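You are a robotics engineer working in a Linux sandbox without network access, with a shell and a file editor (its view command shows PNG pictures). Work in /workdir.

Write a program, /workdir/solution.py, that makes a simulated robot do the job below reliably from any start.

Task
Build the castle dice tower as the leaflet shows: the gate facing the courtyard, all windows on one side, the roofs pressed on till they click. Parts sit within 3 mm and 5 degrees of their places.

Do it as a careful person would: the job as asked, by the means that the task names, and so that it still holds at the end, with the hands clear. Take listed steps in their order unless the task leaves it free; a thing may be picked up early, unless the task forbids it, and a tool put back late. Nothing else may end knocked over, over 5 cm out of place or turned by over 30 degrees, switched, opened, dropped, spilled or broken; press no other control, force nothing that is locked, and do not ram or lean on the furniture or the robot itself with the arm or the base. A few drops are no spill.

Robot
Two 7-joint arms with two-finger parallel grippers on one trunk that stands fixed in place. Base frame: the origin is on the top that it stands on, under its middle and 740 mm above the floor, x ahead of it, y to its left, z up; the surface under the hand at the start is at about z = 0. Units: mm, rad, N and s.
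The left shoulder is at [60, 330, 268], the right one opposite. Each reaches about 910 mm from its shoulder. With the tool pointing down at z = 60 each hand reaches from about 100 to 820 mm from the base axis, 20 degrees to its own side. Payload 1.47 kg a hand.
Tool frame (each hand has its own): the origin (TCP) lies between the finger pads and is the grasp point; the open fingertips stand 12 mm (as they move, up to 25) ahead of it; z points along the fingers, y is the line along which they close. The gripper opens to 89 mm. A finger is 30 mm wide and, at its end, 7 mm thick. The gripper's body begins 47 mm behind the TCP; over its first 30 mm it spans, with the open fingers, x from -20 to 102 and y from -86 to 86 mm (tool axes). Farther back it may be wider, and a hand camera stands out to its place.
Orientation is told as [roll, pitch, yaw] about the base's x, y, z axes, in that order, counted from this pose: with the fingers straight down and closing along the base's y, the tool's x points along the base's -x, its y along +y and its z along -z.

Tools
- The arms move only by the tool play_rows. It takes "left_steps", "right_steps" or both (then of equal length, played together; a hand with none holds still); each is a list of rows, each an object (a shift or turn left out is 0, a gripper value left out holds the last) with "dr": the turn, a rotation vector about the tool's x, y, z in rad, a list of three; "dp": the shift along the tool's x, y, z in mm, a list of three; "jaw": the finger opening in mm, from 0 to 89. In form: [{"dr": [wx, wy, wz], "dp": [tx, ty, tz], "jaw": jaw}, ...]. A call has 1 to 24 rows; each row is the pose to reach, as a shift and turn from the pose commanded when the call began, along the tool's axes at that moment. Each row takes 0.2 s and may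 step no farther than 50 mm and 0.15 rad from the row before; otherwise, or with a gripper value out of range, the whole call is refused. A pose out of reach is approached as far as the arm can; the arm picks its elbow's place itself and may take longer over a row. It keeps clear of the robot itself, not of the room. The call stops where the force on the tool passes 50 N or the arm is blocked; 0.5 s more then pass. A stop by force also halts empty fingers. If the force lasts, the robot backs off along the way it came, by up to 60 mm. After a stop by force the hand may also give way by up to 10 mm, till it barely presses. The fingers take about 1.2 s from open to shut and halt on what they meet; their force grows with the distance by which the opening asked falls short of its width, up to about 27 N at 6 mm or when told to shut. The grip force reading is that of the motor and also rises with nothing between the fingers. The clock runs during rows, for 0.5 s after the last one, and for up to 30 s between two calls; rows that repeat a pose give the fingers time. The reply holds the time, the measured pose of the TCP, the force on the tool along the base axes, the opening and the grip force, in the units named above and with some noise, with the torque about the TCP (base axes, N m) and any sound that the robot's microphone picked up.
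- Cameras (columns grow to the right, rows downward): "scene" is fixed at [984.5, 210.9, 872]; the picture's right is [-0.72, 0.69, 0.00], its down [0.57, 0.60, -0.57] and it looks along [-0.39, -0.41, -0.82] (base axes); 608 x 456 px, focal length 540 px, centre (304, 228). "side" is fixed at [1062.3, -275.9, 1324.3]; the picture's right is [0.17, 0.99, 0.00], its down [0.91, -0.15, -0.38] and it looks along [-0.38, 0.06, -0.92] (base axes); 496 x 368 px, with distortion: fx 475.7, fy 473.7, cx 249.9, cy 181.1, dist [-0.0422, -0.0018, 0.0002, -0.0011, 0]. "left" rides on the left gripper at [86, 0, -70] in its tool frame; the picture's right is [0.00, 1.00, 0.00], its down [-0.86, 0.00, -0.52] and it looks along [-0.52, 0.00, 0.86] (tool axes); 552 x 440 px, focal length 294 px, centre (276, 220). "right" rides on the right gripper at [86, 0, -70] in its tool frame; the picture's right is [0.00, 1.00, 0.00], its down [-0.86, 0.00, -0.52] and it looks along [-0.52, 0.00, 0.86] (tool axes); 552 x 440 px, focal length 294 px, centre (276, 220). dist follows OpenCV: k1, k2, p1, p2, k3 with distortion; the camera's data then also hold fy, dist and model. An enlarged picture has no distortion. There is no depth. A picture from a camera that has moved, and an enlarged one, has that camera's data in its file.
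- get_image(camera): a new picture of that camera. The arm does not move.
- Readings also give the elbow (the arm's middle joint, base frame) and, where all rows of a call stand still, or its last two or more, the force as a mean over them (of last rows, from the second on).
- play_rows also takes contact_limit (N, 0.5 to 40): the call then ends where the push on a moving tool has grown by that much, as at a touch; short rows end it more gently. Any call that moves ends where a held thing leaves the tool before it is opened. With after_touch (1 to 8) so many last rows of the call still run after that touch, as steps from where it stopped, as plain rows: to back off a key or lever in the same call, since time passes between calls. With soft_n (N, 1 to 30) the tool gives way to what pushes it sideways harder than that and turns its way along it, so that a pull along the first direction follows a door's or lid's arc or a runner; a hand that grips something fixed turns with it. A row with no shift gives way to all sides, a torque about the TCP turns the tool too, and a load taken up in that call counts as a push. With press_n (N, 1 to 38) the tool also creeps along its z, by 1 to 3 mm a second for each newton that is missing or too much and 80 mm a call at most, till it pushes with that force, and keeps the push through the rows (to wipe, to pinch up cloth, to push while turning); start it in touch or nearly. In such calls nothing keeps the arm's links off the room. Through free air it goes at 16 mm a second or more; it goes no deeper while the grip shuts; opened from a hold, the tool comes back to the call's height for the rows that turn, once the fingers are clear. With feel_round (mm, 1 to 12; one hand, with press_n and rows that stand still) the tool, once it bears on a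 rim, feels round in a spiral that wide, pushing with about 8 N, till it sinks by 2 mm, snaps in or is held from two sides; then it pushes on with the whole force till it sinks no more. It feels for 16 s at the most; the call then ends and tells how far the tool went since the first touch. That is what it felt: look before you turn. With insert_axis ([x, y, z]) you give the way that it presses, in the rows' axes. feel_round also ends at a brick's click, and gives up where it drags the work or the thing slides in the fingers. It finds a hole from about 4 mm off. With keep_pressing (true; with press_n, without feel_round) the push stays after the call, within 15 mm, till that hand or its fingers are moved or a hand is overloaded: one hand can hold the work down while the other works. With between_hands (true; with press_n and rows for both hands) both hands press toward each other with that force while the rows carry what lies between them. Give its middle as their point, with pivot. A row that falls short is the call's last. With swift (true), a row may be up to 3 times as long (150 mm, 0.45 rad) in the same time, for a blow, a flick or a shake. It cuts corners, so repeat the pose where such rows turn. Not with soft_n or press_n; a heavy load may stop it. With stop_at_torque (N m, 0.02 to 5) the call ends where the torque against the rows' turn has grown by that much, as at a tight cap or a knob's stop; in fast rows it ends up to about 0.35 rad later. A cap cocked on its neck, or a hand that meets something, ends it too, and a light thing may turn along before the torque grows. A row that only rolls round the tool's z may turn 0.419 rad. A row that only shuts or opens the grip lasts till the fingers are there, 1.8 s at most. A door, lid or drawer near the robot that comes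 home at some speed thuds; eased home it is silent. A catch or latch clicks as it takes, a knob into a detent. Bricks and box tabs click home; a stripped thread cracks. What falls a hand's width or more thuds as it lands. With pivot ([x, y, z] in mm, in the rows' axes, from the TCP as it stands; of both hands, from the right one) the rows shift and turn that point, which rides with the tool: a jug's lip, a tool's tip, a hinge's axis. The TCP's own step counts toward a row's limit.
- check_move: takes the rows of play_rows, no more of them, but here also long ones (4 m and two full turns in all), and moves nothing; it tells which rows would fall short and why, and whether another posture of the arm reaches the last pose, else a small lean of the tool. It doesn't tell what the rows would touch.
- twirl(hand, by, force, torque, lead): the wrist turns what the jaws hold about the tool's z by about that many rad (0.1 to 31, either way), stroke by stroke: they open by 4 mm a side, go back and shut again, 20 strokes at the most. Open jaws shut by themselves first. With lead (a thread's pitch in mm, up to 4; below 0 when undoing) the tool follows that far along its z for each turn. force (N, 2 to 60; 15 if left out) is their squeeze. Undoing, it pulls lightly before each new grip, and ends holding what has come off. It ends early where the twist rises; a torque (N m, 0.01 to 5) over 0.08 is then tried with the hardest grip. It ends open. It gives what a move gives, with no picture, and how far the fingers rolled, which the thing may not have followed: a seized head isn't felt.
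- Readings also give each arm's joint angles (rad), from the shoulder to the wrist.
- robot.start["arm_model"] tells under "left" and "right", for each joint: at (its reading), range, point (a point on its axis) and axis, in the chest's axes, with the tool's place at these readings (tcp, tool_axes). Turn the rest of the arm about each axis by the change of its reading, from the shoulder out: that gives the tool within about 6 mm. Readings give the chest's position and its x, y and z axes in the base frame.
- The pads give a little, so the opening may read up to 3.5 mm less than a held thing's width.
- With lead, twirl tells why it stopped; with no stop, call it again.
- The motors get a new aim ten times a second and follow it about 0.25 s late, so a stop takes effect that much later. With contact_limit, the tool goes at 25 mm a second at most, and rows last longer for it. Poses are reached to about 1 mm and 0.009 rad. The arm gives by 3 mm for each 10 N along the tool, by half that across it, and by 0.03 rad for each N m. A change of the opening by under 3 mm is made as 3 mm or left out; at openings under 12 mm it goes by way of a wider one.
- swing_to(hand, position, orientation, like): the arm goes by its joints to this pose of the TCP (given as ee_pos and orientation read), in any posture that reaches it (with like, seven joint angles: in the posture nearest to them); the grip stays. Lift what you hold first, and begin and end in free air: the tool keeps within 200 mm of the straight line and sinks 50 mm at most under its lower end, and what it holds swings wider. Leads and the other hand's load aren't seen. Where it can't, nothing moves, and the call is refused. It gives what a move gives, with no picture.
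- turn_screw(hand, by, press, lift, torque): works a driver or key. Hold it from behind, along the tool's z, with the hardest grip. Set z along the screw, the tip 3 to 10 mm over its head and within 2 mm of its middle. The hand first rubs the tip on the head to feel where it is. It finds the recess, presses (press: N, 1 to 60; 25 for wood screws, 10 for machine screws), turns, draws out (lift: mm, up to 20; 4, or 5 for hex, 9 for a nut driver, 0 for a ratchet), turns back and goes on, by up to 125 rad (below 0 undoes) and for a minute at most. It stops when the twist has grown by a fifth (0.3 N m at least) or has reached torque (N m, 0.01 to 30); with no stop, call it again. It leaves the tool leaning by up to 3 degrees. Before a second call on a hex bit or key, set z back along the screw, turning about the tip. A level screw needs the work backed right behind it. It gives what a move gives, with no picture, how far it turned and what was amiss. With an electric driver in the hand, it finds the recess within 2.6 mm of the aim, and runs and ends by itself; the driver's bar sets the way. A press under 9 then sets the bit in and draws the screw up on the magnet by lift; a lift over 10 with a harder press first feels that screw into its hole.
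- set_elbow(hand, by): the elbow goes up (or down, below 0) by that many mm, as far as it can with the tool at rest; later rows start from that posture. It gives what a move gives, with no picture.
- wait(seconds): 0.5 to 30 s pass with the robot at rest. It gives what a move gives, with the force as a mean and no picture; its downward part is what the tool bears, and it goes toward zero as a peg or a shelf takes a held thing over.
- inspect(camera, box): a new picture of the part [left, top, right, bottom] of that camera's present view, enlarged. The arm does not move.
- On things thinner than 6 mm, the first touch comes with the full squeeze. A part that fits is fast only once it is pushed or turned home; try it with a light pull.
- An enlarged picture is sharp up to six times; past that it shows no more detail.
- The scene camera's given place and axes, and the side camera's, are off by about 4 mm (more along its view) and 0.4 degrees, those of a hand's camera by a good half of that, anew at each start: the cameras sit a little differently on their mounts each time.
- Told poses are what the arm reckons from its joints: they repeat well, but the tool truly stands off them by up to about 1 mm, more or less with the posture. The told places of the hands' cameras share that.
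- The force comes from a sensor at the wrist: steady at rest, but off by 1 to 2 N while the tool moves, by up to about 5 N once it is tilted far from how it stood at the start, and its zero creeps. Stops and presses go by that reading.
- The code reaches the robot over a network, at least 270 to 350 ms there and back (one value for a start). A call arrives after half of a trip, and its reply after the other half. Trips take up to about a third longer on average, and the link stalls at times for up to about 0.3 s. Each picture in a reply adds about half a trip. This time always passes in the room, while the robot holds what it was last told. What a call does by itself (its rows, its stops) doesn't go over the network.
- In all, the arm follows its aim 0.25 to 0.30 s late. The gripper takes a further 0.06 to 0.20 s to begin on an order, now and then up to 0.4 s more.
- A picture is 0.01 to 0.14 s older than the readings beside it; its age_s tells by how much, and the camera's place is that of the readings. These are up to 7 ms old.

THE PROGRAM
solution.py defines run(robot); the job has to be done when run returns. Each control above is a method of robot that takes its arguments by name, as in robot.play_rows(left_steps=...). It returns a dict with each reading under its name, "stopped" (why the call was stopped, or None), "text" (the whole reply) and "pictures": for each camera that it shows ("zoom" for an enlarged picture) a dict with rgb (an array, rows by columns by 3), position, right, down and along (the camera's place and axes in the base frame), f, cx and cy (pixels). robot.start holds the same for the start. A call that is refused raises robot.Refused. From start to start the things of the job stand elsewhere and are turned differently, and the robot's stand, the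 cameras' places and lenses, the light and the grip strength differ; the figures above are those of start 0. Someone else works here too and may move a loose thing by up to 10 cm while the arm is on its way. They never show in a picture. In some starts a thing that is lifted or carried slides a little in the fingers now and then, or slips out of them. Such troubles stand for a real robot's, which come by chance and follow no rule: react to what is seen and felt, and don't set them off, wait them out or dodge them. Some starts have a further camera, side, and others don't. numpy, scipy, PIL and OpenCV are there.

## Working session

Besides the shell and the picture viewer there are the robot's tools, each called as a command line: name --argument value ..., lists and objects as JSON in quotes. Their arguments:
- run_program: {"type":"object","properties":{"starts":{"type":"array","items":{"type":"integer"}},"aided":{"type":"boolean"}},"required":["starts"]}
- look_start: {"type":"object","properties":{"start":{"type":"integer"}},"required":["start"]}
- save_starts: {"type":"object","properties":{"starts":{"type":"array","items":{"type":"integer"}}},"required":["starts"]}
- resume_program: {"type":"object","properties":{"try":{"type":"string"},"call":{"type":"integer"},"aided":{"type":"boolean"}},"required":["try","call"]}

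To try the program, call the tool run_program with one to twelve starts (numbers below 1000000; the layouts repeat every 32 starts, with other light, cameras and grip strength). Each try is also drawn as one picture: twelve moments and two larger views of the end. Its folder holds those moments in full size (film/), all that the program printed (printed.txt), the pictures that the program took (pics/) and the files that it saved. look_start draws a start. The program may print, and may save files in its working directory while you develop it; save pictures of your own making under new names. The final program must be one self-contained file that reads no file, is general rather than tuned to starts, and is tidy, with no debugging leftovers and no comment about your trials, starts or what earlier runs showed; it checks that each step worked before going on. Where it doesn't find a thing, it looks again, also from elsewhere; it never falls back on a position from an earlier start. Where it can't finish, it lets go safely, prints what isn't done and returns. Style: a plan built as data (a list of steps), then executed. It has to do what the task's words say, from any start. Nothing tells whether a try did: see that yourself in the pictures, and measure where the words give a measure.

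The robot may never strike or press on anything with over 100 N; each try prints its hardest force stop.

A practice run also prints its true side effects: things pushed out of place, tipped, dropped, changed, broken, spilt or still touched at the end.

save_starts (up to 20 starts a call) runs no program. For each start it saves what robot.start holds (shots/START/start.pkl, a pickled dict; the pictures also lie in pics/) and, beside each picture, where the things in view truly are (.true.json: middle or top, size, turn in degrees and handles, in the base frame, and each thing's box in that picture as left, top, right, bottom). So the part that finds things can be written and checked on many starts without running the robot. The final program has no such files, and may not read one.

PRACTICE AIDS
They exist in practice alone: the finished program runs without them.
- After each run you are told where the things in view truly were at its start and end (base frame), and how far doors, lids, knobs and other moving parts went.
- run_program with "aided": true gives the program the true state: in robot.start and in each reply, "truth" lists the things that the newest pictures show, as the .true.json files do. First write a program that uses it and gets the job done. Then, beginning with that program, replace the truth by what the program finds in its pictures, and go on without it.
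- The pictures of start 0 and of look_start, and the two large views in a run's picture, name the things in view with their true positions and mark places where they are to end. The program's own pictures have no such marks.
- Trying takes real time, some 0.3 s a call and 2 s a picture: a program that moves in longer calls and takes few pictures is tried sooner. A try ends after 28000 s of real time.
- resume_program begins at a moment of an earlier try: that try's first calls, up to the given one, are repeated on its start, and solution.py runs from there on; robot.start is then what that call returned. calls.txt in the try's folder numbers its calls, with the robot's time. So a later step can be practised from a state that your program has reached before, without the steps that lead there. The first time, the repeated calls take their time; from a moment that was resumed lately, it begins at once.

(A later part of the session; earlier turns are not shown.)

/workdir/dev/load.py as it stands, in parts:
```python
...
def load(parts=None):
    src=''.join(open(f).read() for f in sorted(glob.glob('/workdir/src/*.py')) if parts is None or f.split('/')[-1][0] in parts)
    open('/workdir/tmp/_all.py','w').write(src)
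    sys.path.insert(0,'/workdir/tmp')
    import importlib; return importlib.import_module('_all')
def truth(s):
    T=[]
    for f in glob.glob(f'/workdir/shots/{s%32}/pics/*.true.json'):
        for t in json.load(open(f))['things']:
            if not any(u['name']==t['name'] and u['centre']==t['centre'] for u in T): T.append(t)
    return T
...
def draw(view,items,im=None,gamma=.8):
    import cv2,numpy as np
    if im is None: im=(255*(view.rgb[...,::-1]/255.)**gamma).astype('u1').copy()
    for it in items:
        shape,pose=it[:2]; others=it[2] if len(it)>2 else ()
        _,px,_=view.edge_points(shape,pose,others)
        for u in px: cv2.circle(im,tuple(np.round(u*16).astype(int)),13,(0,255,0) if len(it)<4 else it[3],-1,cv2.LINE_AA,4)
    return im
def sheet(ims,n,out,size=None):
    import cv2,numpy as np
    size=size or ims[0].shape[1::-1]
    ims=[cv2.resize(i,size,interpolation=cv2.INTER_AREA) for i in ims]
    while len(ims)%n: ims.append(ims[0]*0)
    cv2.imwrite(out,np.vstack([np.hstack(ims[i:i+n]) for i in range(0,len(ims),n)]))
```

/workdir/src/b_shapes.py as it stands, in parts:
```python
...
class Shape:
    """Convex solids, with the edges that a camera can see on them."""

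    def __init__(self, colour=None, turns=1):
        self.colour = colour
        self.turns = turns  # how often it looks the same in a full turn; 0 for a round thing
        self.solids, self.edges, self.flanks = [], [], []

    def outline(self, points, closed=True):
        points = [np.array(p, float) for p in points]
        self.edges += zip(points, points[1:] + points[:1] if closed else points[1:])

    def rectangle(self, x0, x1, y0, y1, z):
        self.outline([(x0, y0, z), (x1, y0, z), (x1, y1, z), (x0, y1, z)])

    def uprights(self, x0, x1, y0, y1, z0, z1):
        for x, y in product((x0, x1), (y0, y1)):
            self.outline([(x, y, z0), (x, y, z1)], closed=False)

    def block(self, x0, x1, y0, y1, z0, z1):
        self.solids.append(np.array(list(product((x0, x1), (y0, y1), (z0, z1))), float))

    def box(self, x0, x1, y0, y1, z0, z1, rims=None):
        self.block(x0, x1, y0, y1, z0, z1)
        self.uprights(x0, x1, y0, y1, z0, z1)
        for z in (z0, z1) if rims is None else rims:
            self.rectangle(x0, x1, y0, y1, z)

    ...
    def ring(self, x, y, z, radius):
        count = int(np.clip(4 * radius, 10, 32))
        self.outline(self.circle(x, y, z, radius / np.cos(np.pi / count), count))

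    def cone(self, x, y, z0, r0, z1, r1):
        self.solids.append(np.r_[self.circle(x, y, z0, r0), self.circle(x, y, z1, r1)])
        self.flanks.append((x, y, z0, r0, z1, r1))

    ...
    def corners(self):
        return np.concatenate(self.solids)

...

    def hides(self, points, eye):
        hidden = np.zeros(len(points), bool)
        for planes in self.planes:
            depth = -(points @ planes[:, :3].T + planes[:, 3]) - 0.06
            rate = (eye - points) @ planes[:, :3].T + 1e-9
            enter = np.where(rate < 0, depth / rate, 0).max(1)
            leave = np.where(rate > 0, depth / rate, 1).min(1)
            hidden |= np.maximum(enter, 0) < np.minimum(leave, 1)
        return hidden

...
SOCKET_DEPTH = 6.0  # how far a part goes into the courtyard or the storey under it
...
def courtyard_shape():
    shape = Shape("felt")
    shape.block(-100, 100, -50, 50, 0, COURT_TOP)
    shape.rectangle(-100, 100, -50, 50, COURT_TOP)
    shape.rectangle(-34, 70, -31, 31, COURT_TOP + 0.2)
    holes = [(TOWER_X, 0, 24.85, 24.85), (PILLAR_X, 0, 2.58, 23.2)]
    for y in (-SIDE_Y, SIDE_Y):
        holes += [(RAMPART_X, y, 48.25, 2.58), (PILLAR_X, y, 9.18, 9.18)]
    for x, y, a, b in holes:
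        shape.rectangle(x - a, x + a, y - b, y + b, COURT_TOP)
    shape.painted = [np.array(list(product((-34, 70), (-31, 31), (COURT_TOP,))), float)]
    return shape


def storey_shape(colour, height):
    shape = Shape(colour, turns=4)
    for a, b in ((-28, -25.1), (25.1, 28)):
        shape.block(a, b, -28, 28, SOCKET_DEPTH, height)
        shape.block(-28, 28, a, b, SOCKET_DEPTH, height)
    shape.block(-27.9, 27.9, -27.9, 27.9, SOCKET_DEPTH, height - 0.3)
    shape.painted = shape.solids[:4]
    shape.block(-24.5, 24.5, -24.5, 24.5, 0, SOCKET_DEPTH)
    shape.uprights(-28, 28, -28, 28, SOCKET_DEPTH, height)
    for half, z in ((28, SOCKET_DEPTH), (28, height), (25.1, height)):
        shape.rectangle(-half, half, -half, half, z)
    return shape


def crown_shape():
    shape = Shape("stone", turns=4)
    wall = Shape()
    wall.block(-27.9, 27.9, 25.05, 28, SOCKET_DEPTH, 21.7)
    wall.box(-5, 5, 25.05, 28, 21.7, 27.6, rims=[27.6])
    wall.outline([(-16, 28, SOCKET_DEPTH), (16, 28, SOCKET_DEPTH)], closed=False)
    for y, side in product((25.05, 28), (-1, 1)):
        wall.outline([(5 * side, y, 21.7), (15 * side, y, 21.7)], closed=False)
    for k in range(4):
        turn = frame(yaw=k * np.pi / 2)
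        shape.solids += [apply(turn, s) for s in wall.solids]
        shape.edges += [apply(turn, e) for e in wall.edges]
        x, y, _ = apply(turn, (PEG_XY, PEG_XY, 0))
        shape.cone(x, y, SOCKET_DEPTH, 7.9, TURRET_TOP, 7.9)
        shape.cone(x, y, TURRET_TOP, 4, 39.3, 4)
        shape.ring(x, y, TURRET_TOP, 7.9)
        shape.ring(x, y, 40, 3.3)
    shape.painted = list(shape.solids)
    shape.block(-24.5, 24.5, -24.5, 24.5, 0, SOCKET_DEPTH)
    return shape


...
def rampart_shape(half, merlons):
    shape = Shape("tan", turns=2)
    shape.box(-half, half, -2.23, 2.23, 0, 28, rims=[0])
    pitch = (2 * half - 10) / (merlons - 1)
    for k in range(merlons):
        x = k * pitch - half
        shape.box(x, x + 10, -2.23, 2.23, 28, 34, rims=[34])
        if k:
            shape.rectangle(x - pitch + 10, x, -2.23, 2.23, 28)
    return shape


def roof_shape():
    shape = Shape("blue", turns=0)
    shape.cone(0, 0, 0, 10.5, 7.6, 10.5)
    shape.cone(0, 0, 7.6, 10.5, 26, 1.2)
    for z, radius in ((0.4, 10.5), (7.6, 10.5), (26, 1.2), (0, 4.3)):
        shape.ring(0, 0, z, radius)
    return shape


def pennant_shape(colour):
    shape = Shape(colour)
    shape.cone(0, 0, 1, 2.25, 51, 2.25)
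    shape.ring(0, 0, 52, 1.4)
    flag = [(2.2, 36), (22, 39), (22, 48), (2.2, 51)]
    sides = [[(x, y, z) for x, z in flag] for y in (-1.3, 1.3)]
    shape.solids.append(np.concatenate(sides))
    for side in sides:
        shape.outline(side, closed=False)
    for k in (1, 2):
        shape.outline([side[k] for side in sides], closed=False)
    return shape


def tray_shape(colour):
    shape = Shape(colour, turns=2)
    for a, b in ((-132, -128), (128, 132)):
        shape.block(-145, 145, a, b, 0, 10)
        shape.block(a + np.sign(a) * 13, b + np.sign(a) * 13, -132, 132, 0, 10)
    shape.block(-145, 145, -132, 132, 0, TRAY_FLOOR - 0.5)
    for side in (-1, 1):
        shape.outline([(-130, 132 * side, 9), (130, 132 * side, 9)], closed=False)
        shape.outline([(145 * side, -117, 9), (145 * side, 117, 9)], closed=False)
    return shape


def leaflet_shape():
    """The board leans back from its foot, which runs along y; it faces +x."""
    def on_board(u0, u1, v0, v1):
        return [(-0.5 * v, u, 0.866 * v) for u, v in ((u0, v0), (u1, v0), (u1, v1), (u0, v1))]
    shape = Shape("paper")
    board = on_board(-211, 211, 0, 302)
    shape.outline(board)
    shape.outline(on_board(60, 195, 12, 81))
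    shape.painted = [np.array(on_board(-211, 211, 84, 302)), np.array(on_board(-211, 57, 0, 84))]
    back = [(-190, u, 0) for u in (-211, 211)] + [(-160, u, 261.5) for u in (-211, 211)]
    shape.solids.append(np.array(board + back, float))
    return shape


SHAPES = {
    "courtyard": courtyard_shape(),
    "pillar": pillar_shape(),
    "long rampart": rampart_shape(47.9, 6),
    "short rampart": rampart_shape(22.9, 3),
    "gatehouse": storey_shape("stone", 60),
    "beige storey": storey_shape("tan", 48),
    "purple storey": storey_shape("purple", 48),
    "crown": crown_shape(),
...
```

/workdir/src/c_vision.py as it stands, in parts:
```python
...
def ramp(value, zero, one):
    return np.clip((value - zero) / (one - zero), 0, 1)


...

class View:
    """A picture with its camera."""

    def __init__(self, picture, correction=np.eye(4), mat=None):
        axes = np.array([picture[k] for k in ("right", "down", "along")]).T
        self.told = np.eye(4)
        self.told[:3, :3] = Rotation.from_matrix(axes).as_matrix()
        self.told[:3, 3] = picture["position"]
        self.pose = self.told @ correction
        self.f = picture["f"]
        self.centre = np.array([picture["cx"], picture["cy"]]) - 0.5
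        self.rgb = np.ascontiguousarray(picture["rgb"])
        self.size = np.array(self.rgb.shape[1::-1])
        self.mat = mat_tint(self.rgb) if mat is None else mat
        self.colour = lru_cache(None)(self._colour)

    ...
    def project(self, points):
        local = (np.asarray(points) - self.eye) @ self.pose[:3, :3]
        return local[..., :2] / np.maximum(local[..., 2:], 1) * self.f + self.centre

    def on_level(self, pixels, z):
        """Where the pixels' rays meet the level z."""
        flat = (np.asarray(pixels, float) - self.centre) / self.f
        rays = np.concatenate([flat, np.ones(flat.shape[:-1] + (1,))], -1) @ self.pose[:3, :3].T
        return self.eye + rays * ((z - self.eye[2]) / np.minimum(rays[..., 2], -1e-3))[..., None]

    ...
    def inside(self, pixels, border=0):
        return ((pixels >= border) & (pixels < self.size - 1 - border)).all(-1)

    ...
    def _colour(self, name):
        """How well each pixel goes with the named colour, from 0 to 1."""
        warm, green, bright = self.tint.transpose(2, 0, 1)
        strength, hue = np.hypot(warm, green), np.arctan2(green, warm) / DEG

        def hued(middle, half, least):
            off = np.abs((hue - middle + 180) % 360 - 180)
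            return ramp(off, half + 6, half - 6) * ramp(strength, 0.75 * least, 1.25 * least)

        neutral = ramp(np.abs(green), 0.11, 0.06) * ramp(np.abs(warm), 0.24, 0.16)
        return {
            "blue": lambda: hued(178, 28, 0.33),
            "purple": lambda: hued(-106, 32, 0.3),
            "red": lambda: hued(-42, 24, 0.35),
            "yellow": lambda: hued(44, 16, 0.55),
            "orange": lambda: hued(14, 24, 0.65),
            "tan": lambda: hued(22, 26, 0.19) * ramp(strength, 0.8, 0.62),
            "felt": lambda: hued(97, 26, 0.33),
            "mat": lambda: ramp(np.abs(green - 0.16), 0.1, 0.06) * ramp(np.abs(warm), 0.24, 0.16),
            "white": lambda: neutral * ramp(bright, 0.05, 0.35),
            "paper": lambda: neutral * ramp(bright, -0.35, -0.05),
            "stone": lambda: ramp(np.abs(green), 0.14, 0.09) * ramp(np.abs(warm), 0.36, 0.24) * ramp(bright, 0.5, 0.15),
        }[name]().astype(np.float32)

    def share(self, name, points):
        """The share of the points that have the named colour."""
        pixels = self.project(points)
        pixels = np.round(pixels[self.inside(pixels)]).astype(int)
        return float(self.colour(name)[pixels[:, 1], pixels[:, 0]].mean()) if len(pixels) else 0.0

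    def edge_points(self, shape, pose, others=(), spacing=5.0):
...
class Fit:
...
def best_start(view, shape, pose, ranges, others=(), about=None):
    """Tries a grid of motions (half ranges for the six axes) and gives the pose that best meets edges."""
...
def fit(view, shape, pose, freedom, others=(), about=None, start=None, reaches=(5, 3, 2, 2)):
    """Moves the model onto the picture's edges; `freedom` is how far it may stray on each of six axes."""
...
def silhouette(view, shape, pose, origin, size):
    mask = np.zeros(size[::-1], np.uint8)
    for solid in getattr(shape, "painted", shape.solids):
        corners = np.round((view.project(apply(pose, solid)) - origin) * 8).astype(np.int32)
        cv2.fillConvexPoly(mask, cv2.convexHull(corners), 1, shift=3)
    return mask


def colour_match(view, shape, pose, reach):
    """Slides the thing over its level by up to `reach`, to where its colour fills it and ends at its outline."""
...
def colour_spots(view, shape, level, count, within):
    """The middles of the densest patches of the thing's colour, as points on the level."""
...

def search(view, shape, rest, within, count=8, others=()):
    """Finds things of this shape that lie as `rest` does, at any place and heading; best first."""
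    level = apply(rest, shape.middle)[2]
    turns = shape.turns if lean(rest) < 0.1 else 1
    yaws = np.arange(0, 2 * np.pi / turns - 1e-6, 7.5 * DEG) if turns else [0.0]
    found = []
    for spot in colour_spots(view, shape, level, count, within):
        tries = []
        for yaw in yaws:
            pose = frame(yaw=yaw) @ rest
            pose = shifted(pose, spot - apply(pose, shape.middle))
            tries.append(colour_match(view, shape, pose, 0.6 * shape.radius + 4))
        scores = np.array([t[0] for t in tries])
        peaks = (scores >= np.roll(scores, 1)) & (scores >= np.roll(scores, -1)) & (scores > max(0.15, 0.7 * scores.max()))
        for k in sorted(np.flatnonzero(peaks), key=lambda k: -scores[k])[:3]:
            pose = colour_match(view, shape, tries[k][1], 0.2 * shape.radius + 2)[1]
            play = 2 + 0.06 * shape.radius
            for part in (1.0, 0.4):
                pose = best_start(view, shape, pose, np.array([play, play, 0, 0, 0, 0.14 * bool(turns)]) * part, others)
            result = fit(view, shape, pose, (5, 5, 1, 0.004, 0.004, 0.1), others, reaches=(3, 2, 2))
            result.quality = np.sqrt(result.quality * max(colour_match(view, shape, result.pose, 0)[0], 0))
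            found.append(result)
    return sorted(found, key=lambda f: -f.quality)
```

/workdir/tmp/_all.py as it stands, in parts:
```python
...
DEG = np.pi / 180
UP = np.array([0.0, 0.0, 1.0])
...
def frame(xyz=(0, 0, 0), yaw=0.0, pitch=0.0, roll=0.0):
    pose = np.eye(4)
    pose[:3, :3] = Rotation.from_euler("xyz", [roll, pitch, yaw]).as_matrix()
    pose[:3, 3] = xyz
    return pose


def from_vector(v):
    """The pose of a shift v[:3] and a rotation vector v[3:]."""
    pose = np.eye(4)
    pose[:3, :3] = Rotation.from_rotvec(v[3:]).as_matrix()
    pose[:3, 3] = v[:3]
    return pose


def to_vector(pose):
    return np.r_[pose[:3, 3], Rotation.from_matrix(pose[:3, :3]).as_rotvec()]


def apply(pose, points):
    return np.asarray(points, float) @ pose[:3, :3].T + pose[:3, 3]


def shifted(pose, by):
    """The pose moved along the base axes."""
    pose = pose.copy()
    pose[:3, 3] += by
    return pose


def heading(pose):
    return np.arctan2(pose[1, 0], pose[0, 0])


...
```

View /workdir/tmp/a.png

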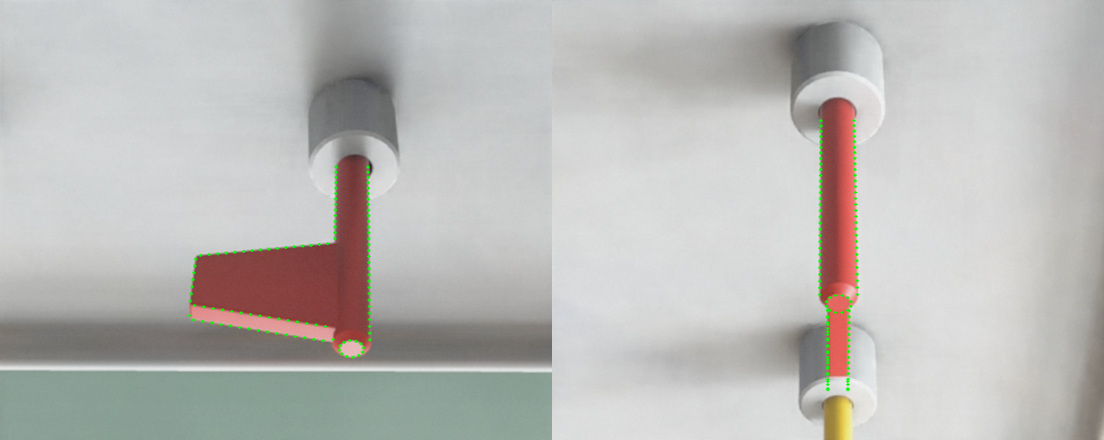

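```bash
cd /workdir; python3 - <<'E'
s=open('src/b_shapes.py').read()
s=s.replace('''    def __init__(self, colour=None, turns=1):
        self.colour = colour
        self.turns = turns  # how often it looks the same in a full turn; 0 for a round thing
        self.solids, self.edges, self.flanks = [], [], []
''','''    def __init__(self, colour=None, turns=1, lying=()):
        self.colour = colour
        self.turns = turns  # how often its edges look the same in a full turn; 0 for a round thing
        self.rests = [np.eye(4)] + [frame(pitch=p * DEG, roll=r * DEG) for p, r in lying]
        self.solids, self.edges, self.flanks = [], [], []
        self.painted = self.solids  # the solids that bear its colour
        self.ramp = self.window = self.holder = None
''')
s=s.replace('''    def hides(self, points, eye):''','''    def stood(self, pose, level):
        """The pose raised or lowered till the thing touches the level."""
        return shifted(pose, (level - apply(pose, self.corners)[:, 2].min()) * UP)

    def hides(self, points, eye):''')
a=s.index('def storey_shape'); b=s.index('def crown_shape')
s=s[:a]+'''def storey_shape(colour, height, ramp):
    """`ramp` gives x and z of the two ends of the green ramp inside."""
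    shape = Shape(colour, turns=4, lying=[(90, 0), (180, 0)])
    shape.block(-28, 28, -28, 28, SOCKET_DEPTH, height)
    shape.block(-24.5, 24.5, -24.5, 24.5, 0, SOCKET_DEPTH)
    shape.uprights(-28, 28, -28, 28, SOCKET_DEPTH, height)
    for half, z in ((28, SOCKET_DEPTH), (28, height), (25.1, height), (24.5, 0)):
        shape.rectangle(-half, half, -half, half, z)
    walls = Shape()
    for a, b in ((-28, -25.1), (25.1, 28)):
        walls.block(a, b, -28, 28, SOCKET_DEPTH, height)
        walls.block(-28, 28, a, b, SOCKET_DEPTH, height)
    shape.painted = walls.solids
    shape.ramp = np.array(ramp, float)
    shape.window = np.array(list(product((-4, 0, 4), (-28.5,), height - np.array([19, 23, 27]))))
    return shape


'''+s[b:]
s=s.replace('shape = Shape("stone", turns=4)\n    wall','shape = Shape("stone", turns=4, lying=[(90, 0), (180, 0)])\n    wall')
s=s.replace('shape = Shape("stone", turns=4)\n    shape.box(-8.85','shape = Shape("stone", turns=4, lying=[(87.8, 0), (180, 0)])\n    shape.box(-8.85')
s=s.replace('Shape("tan", turns=2)','Shape("tan", turns=2, lying=[(0, 90)])')
s=s.replace('''            shape.rectangle(x - pitch + 10, x, -2.23, 2.23, 28)
''','''            shape.rectangle(x - pitch + 10, x, -2.23, 2.23, 28)
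    shape.holder = Shape()
    shape.holder.block(-half - 3.8, half + 3.8, -5.2, 5.2, 0, 6)
''')
s=s.replace('Shape("blue", turns=0)','Shape("blue", turns=0, lying=[(116.8, 0)])')
a=s.index('def pennant_shape'); b=s.index('def tray_shape')
s=s[:a]+'''def pennant_shape(colour):
    shape = Shape(colour, lying=[(0, 90), (0, -90)])
    shape.cone(0, 0, 0.8, 2.25, 51.2, 2.25)
    shape.cone(0, 0, 0, 1.5, 52, 1.5)
    shape.flanks.pop()
    shape.ring(0, 0, 52, 1.5)
    shape.ring(0, 0, 0.8, 2.25)
    flag = [(2.2, 33.2), (22, 36.6), (22, 46.4), (2.2, 49.8)]
    sides = [[(x, y, z) for x, z in flag] for y in (-1.3, 1.3)]
    shape.solids.append(np.concatenate(sides))
    for side in sides:
        shape.outline(side, closed=False)
    for k in (1, 2):
        shape.outline([side[k] for side in sides], closed=False)
    shape.holder = Shape()
    shape.holder.cone(0, 0, 0, 6.8, 13, 6.8)
    return shape


'''+s[b:]
s=s.replace('''    shape.painted = [np.array(on_board(-211, 211, 84, 302)), np.array(on_board(-211, 57, 0, 84))]
''','')
a=s.index('def leaflet_shape'); b=s.index('SHAPES = {')
s=s[:a]+'''def on_board(across, up):
    """Points on the leaflet's board. It faces +x and leans back from its foot, which runs along y."""
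    return np.array([(-0.5 * v, u, 0.866 * v) for u, v in product(across, up)])


def leaflet_shape():
    shape = Shape("paper")
    board = on_board((-211, 211), (0, 302))
    shape.outline(board[[0, 1, 3, 2]])
    shape.outline(on_board((60, 195), (12, 81))[[0, 1, 3, 2]])
    shape.solids.append(np.r_[board, [(-300, u, 0) for u in (-211, 211)]])
    return shape


def fingertip(opening):
    """How far the fingers reach past the TCP; they swing on links of 55 mm."""
    return np.sqrt(55 ** 2 - (opening / 2 - 9) ** 2) - 30.04


@lru_cache(None)
def fingers_shape(opening):
    """The fingers in the tool's frame, with their sharpest edges."""
    shape, y, z = Shape(), opening / 2, fingertip(opening)
    for side in (-1, 1):
        shape.block(-16, 16, side * y, side * (y + 7), z - 39, z)
        shape.block(-10, 10, side * y, side * (y + 14), z - 50, z - 12)
        shape.block(-19, 19, side * (y + 3), side * (y + 32), -75, z - 39)
    return shape


def pads_shape(opening):
    """The sharp edges of the finger pads, in the tool's frame."""
    shape, y, z = Shape(), opening / 2, fingertip(opening)
    shape.block(-1, 1, -1, 1, -1, 1)
    lines = [[(-10, y, z - 0.55), (10, y, z - 0.55)], [(-9, y, z - 37.74), (9, y, z - 37.74)],
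             [(16, y + 6.83, z - 11), (16, y + 6.83, z - 2)]]
    lines += [[(x, y, z - 32), (x, y, z - 5)] for x in (-14.53, 14.53)]
    lines += [[(16, y + 3, z - back), (16, y + 6.2, z - back)] for back in (1.73, 39.1)]
    shape.edges = [np.array(line) * (1, side, 1) for line in lines for side in (-1, 1)]
    return shape


'''+s[b:]
s=s.replace('"""The fingers in the tool\'s frame, with their sharpest edges."""','"""The fingers and knuckles, in the tool\'s frame."""')
s=s.replace('storey_shape("stone", 60)','storey_shape("stone", 60, [(-25, 50.7), (21, 7.5)])').replace('storey_shape("tan", 48)','storey_shape("tan", 48, [(-1.8, 17), (25, 38.5)])').replace('storey_shape("purple", 48)','storey_shape("purple", 48, [(-25, 38.5), (1.8, 17)])')
open('src/b_shapes.py','w').write(s)

s=open('src/c_vision.py').read()
s=s.replace('''    def __init__(self, picture, correction=np.eye(4), mat=None):
        axes = np.array([picture[k] for k in ("right", "down", "along")]).T
        self.told = np.eye(4)
        self.told[:3, :3] = Rotation.from_matrix(axes).as_matrix()
        self.told[:3, 3] = picture["position"]
        self.pose = self.told @ correction
''','''    def __init__(self, picture, pose=None, mat=None):
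        self.pose = camera_pose(picture) if pose is None else pose
''')
s=s.replace('''class View:''','''def camera_pose(picture):
    axes = np.array([picture[k] for k in ("right", "down", "along")]).T
    return from_vector(np.r_[picture["position"], Rotation.from_matrix(axes).as_rotvec()])


class View:''')
s=s.replace('''    def share(self, name, points):
        """The share of the points that have the named colour."""
        pixels = self.project(points)
        pixels = np.round(pixels[self.inside(pixels)]).astype(int)
        return float(self.colour(name)[pixels[:, 1], pixels[:, 0]].mean()) if len(pixels) else 0.0
''','''    def tinge(self, name, points):
        """For each point: 1 where it has the named colour, -1 where not, 0 outside the picture."""
        pixels = self.project(points)
        column, row = np.moveaxis(np.clip(np.round(pixels), 0, self.size - 1).astype(int), -1, 0)
        return (2 * self.colour(name)[row, column] - 1) * self.inside(pixels)
''')
s=s.replace('''            "stone": lambda''','''            "dark": lambda: ramp(bright, -0.15, -0.45),
            "stone": lambda''')
s=s.replace('getattr(shape, "painted", shape.solids)','shape.painted')
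a=s.index('def search(')
s=s[:a]+'''def search(view, shape, rest, floor, count=8, others=()):
    """Finds things of this shape that lie as `rest` does, at any place and heading; best first.

    `floor` gives the level of the ground at a point, or None where the thing cannot be.
    """
    rest = shape.stood(rest, 0)
    height = apply(rest, shape.middle)[2]
    turns = shape.turns if abs(rest[2, 2]) > 0.99 else 1
    yaws = np.arange(0, 2 * np.pi / turns - 1e-6, 7.5 * DEG) if turns else [0.0]
    found = []
    for spot in colour_spots(view, shape, height, count, lambda point: floor(point) is not None):
        spot = view.on_level(view.project(spot), floor(spot) + height)
        poses = [frame(yaw=yaw) @ rest for yaw in yaws]
        tries = [colour_match(view, shape, shifted(pose, spot - apply(pose, shape.middle)), 0.6 * shape.radius + 4)
                 for pose in poses]
        scores = np.array([score for score, _ in tries])
        peaks = (scores >= np.roll(scores, 1)) & (scores >= np.roll(scores, -1))
        peaks &= scores > max(0.12, 0.7 * scores.max())
        for k in sorted(np.flatnonzero(peaks), key=lambda k: -scores[k])[:3]:
            pose = colour_match(view, shape, tries[k][1], 0.2 * shape.radius + 2)[1]
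            play = 2 + 0.08 * shape.radius
            for part in (1.0, 0.4):
                pose = best_start(view, shape, pose, np.array([play, play, 0, 0, 0, 0.16 * bool(turns)]) * part, others)
            result = fit(view, shape, pose, (5, 5, 1, 0.004, 0.004, 0.1), others, reaches=(3, 2, 2))
            colour = max(colour_match(view, shape, result.pose, 0)[0], 0)
            found.append(Fit(result.pose, result.quality ** 0.7 * colour ** 0.3))
    return sorted(found, key=lambda result: -result.quality)


def storey_turn(view, shape, pose, others):
    """Tells a storey's four sides apart by its ramp and window; gives its pose and the lead of that choice."""
    top, scores = shape.corners[:, 2].max(), []
    mouth = np.array(list(product(np.linspace(-22, 22, 12), np.linspace(-22, 22, 12), (top,))))
    poses = [pose @ frame(yaw=k * np.pi / 2) for k in range(4)]

    def agreement(colour, points, expected):
        seen = np.ones(len(points), bool)
        for other, where in others:
            seen &= ~other.hides(apply(inv(where), points), apply(inv(where), view.eye))
        return np.mean(view.tinge(colour, points) * np.where(expected, 1, -1) * seen)

    for turned in poses:
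        eye = apply(inv(turned), view.eye)
        (x0, z0), (x1, z1) = shape.ramp
        normal, rays = np.array([z0 - z1, 0, x1 - x0]), mouth - eye
        steps = (((x0, 0, z0) - eye) @ normal) / (rays @ normal)
        x, y, _ = (eye + rays * steps[:, None]).T
        score = agreement("felt", apply(turned, mouth), (steps > 1) & (x > x0) & (x < x1) & (np.abs(y) < 25))
        for side in poses:
            if apply(inv(side), view.eye)[1] < -50:
                score += 0.3 * agreement("yellow", apply(side, shape.window), side is turned)
        scores.append(score)
    second, best = np.argsort(scores)[-2:]
    return poses[best], scores[best] - scores[second]


def find_leaflet(views, faces):
    """Finds the leaflet, which faces the point `faces`, by its paper, its dark plan and the mat before it."""
    across, up = np.linspace(-200, 200, 9), np.linspace(100, 290, 4)
    marks = [
        ("paper", 1.0, np.r_[on_board(across, up), on_board(across[:5], (8, 45)), on_board(across[5:], (5,))]),
        ("paper", -0.5, on_board((-223, 223), np.linspace(20, 290, 6))),
        ("dark", 0.7, on_board((70, 100, 155, 185), (20, 73))),
        ("mat", 0.7, np.array([(10, u, 0) for u in across])),
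    ]

    def score(places):
        x, y, yaw = places.T[..., None]
        cos, sin, total = np.cos(yaw), np.sin(yaw), 0
        for view, (colour, weight, points) in product(views, marks):
            u, v, z = points.T
            placed = np.stack([x + cos * u - sin * v, y + sin * u + cos * v, z + 0 * x], -1)
            front = (cos * (view.eye[0] - x) + sin * (view.eye[1] - y)) * 0.866 + 0.5 * view.eye[2] > 0
            total = total + weight * (view.tinge(colour, placed) * front).mean(1)
        return total

    yaw, away, aside = np.array(list(product(np.arange(0, 360, 5) * DEG, range(90, 400, 14), range(-196, 200, 14)))).T
    places = np.c_[faces[0] - away * np.cos(yaw) + aside * np.sin(yaw),
                   faces[1] - away * np.sin(yaw) - aside * np.cos(yaw), yaw]
    for step in (7.0, 3.0):
        best = places[np.argsort(-score(places))[:20]]
        places = (best[:, None] + np.array(list(product((-2, -1, 0, 1, 2), repeat=3))) * (step, step, step / 200))
        places = places.reshape(-1, 3)
    scores = score(places)
    x, y, yaw = places[scores.argmax()]
    return Fit(frame((x, y, 0), yaw), scores.max())


def calibrate(picture, opening, mount):
    """The true pose of a hand's camera in the tool's frame, from the finger pads that it sees."""
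    view, pads = View(picture, mount), pads_shape(opening)
    start = best_start(view, pads, np.eye(4), (6, 6, 7, 0, 0, 0.015), about=mount)
    result = fit(view, pads, np.eye(4), (2, 2, 2.5, 0.004, 0.004, 0.004), about=mount, start=start)
    return Fit(inv(result.pose) @ mount, result.quality)
'''
open('src/c_vision.py','w').write(s)
E
cat > tmp/t2.py <<'E'
import sys; sys.path.insert(0,'dev')
from load import *
import numpy as np, cv2
from numpy.linalg import inv,norm
M=load('abc'); np.set_printoptions(precision=2,suppress=True,linewidth=200)
a=np.radians(31.15)
MOUNT=np.eye(4); MOUNT[:3,:3]=np.array([[0,1,0],[-np.cos(a),0,-np.sin(a)],[-np.sin(a),0,np.cos(a)]]).T; MOUNT[:3,3]=(86,0,-70.5)
d,X=pickle.load(open('tmp/fing.pkl','rb'))
ims=[];out={}
for s in range(32):
    st=start(s); V=[M.View(st['pictures']['scene'])]; row=[]
    for i,h in enumerate(('left','right')):
        c=M.calibrate(st['pictures'][h],st[h+'_opening'],MOUNT)
        row+=[round(c.quality,2),(M.to_vector(inv(c.pose)@MOUNT)-X[2*s+i])[:3]]
        tool=M.frame(st[h+'_ee_pos'],*st[h+'_orientation'][::-1])@M.DOWN
        V.append(M.View(st['pictures'][h],tool@c.pose))
    c=[t for t in truth(s) if 'court' in t['name']][0]
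    t0=time.time(); f=M.find_leaflet(V,c['centre'])
    print(s,*row,f.pose[:2,3],round(np.degrees(M.heading(f.pose))),round(f.quality,2),round(time.time()-t0,1))
    ims.append(draw(V[0],[(M.SHAPES['leaflet'],f.pose)])); out[s]=(f.pose,[v.pose for v in V])
sheet(ims,6,'tmp/a.png',(330,248)); pickle.dump(out,open('tmp/leaf.pkl','wb'))
E
python3 tmp/t2.py
```

```text
0 0.93 [ 0.02  0.11 -0.04] 0.94 [ 0.    0.16 -0.08] [ 358.13 -224.5 ] -9 5.59 1.5
1 0.86 [ 0.05  0.12 -0.33] 0.85 [ 0.1   0.12 -0.31] [ 317.26 -191.29] 37 3.29 1.5
2 0.89 [ 0.24  0.17 -0.26] 0.89 [ 0.13  0.15 -0.22] [ 366.22 -228.56] 1 4.81 1.4
3 0.9 [-0.18  4.78 -8.24] 0.91 [-0.03 -0.02 -0.14] [ 368.67 -217.06] -4 5.42 1.5
4 0.95 [-0.01 -0.07 -0.09] 0.95 [-0.02  0.08 -0.17] [ 346.37 -163.84] -4 4.84 1.6
5 0.87 [ 0.08  0.13 -0.22] 0.96 [-0.16 -0.03 -0.13] [ 362.17 -149.05] 5 3.86 1.4
6 0.96 [ 0.   -0.05 -0.15] 0.98 [ 0.31 -0.18 -0.05] [ 361.44 -163.22] 6 5.56 1.8
7 0.89 [-0.1  -0.13  0.06] 0.9 [ 0.07 -0.02 -0.04] [ 361.29 -232.74] -9 5.09 1.4
8 0.83 [ 0.35 -0.25 -0.25] 0.96 [-0.29  0.1  -0.36] [ 348.1  -210.99] 5 4.32 1.5
9 0.96 [-0.19  0.22  0.05] 0.94 [-0.04  0.25  0.01] [ 367. -211.] 1 2.78 1.4
10 0.93 [-0.04 -0.12 -0.23] 0.91 [ 0.24  0.11 -0.34] [ 347.94 -215.33] 5 2.56 1.4
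11 0.93 [-0.33  0.12  0.1 ] 0.91 [0.42 0.22 0.01] [ 357.04 -198.77] 4 2.62 1.4
12 0.96 [ 0.03 -0.05 -0.11] 0.97 [-0.07  0.15 -0.18] [ 352.95 -154.1 ] 1 5.08 1.3
13 0.88 [ 0.02  0.03 -0.16] 0.92 [ 0.23 -0.13 -0.11] [ 350.43 -192.86] 9 4.41 1.4
14 0.85 [-0.05  0.17 -0.36] 0.91 [ 0.13  0.18 -0.35] [ 295.44 -162.95] 37 3.23 1.3
15 0.96 [-0.1   0.21 -0.1 ] 0.92 [ 0.22  0.04 -0.03] [ 361. -169.] 3 5.27 1.4
16 0.91 [-0.08 -0.06 -0.12] 0.95 [-0.03  0.14 -0.18] [ 348.72 -186.39] -1 5.68 1.3
17 0.99 [-0.39  0.11 -0.34] 0.94 [ 0.25  0.17 -0.38] [ 358.67 -148.87] 2 3.52 1.3
18 0.95 [ 0.1   0.15 -0.35] 0.95 [ 0.24  0.06 -0.31] [ 351.88 -213.11] 5 4.63 1.5
19 0.92 [-0.01  0.19 -0.23] 0.89 [-0.17  0.09 -0.15] [ 303.36 -199.46] 40 2.89 1.4
20 0.91 [ 0.2  -0.09  0.03] 0.89 [ 0.17 -0.04  0.  ] [ 354. -228.] 0 4.27 1.3
21 0.95 [-0.19  0.01 -0.15] 0.9 [ 0.33  5.39 -9.66] [ 357.92 -236.93] -7 3.83 1.4
22 0.94 [ 0.05 -0.18  0.08] 0.91 [-0.02  0.1  -0.03] [ 344.95 -172.1 ] 4 5.12 1.5
23 0.97 [-0.16  0.08 -0.18] 0.97 [ 0.04  0.15 -0.21] [ 352.5  -181.56] -5 5.56 1.4
24 0.95 [ 0.02  0.03 -0.15] 0.96 [-0.08 -0.31 -0.03] [ 351.66 -200.17] 8 3.69 1.4
25 0.89 [-0.21  0.32 -0.4 ] 0.9 [-0.24  0.09 -0.29] [590.3  115.84] -135 3.46 1.4
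26 0.98 [-0.15  0.06 -0.16] 0.96 [-0.   -0.03 -0.12] [ 350. -209.] 3 4.39 1.3
27 0.9 [ 0.05 -0.08 -0.11] 0.92 [ 0.05 -0.04 -0.17] [ 355.41 -232.73] -5 4.47 1.3
28 0.88 [-0.24  0.34 -0.14] 0.91 [-0.11  0.2  -0.07] [607.57  90.02] -134 3.74 1.3
29 0.92 [-0.08 -0.04  0.02] 0.93 [ 0.22  0.33 -0.15] [ 358.34 -175.48] 5 4.71 1.3
30 0.95 [-0.1   0.18 -0.33] 0.95 [-0.26  0.2  -0.36] [ 343.99 -168.85] -10 4.7 1.4
31 0.96 [ 0.32  0.4  -0.3 ] 0.92 [ 0.13 -0.1  -0.12] [ 345.28 -166.49] -8 4.9 1.4
```

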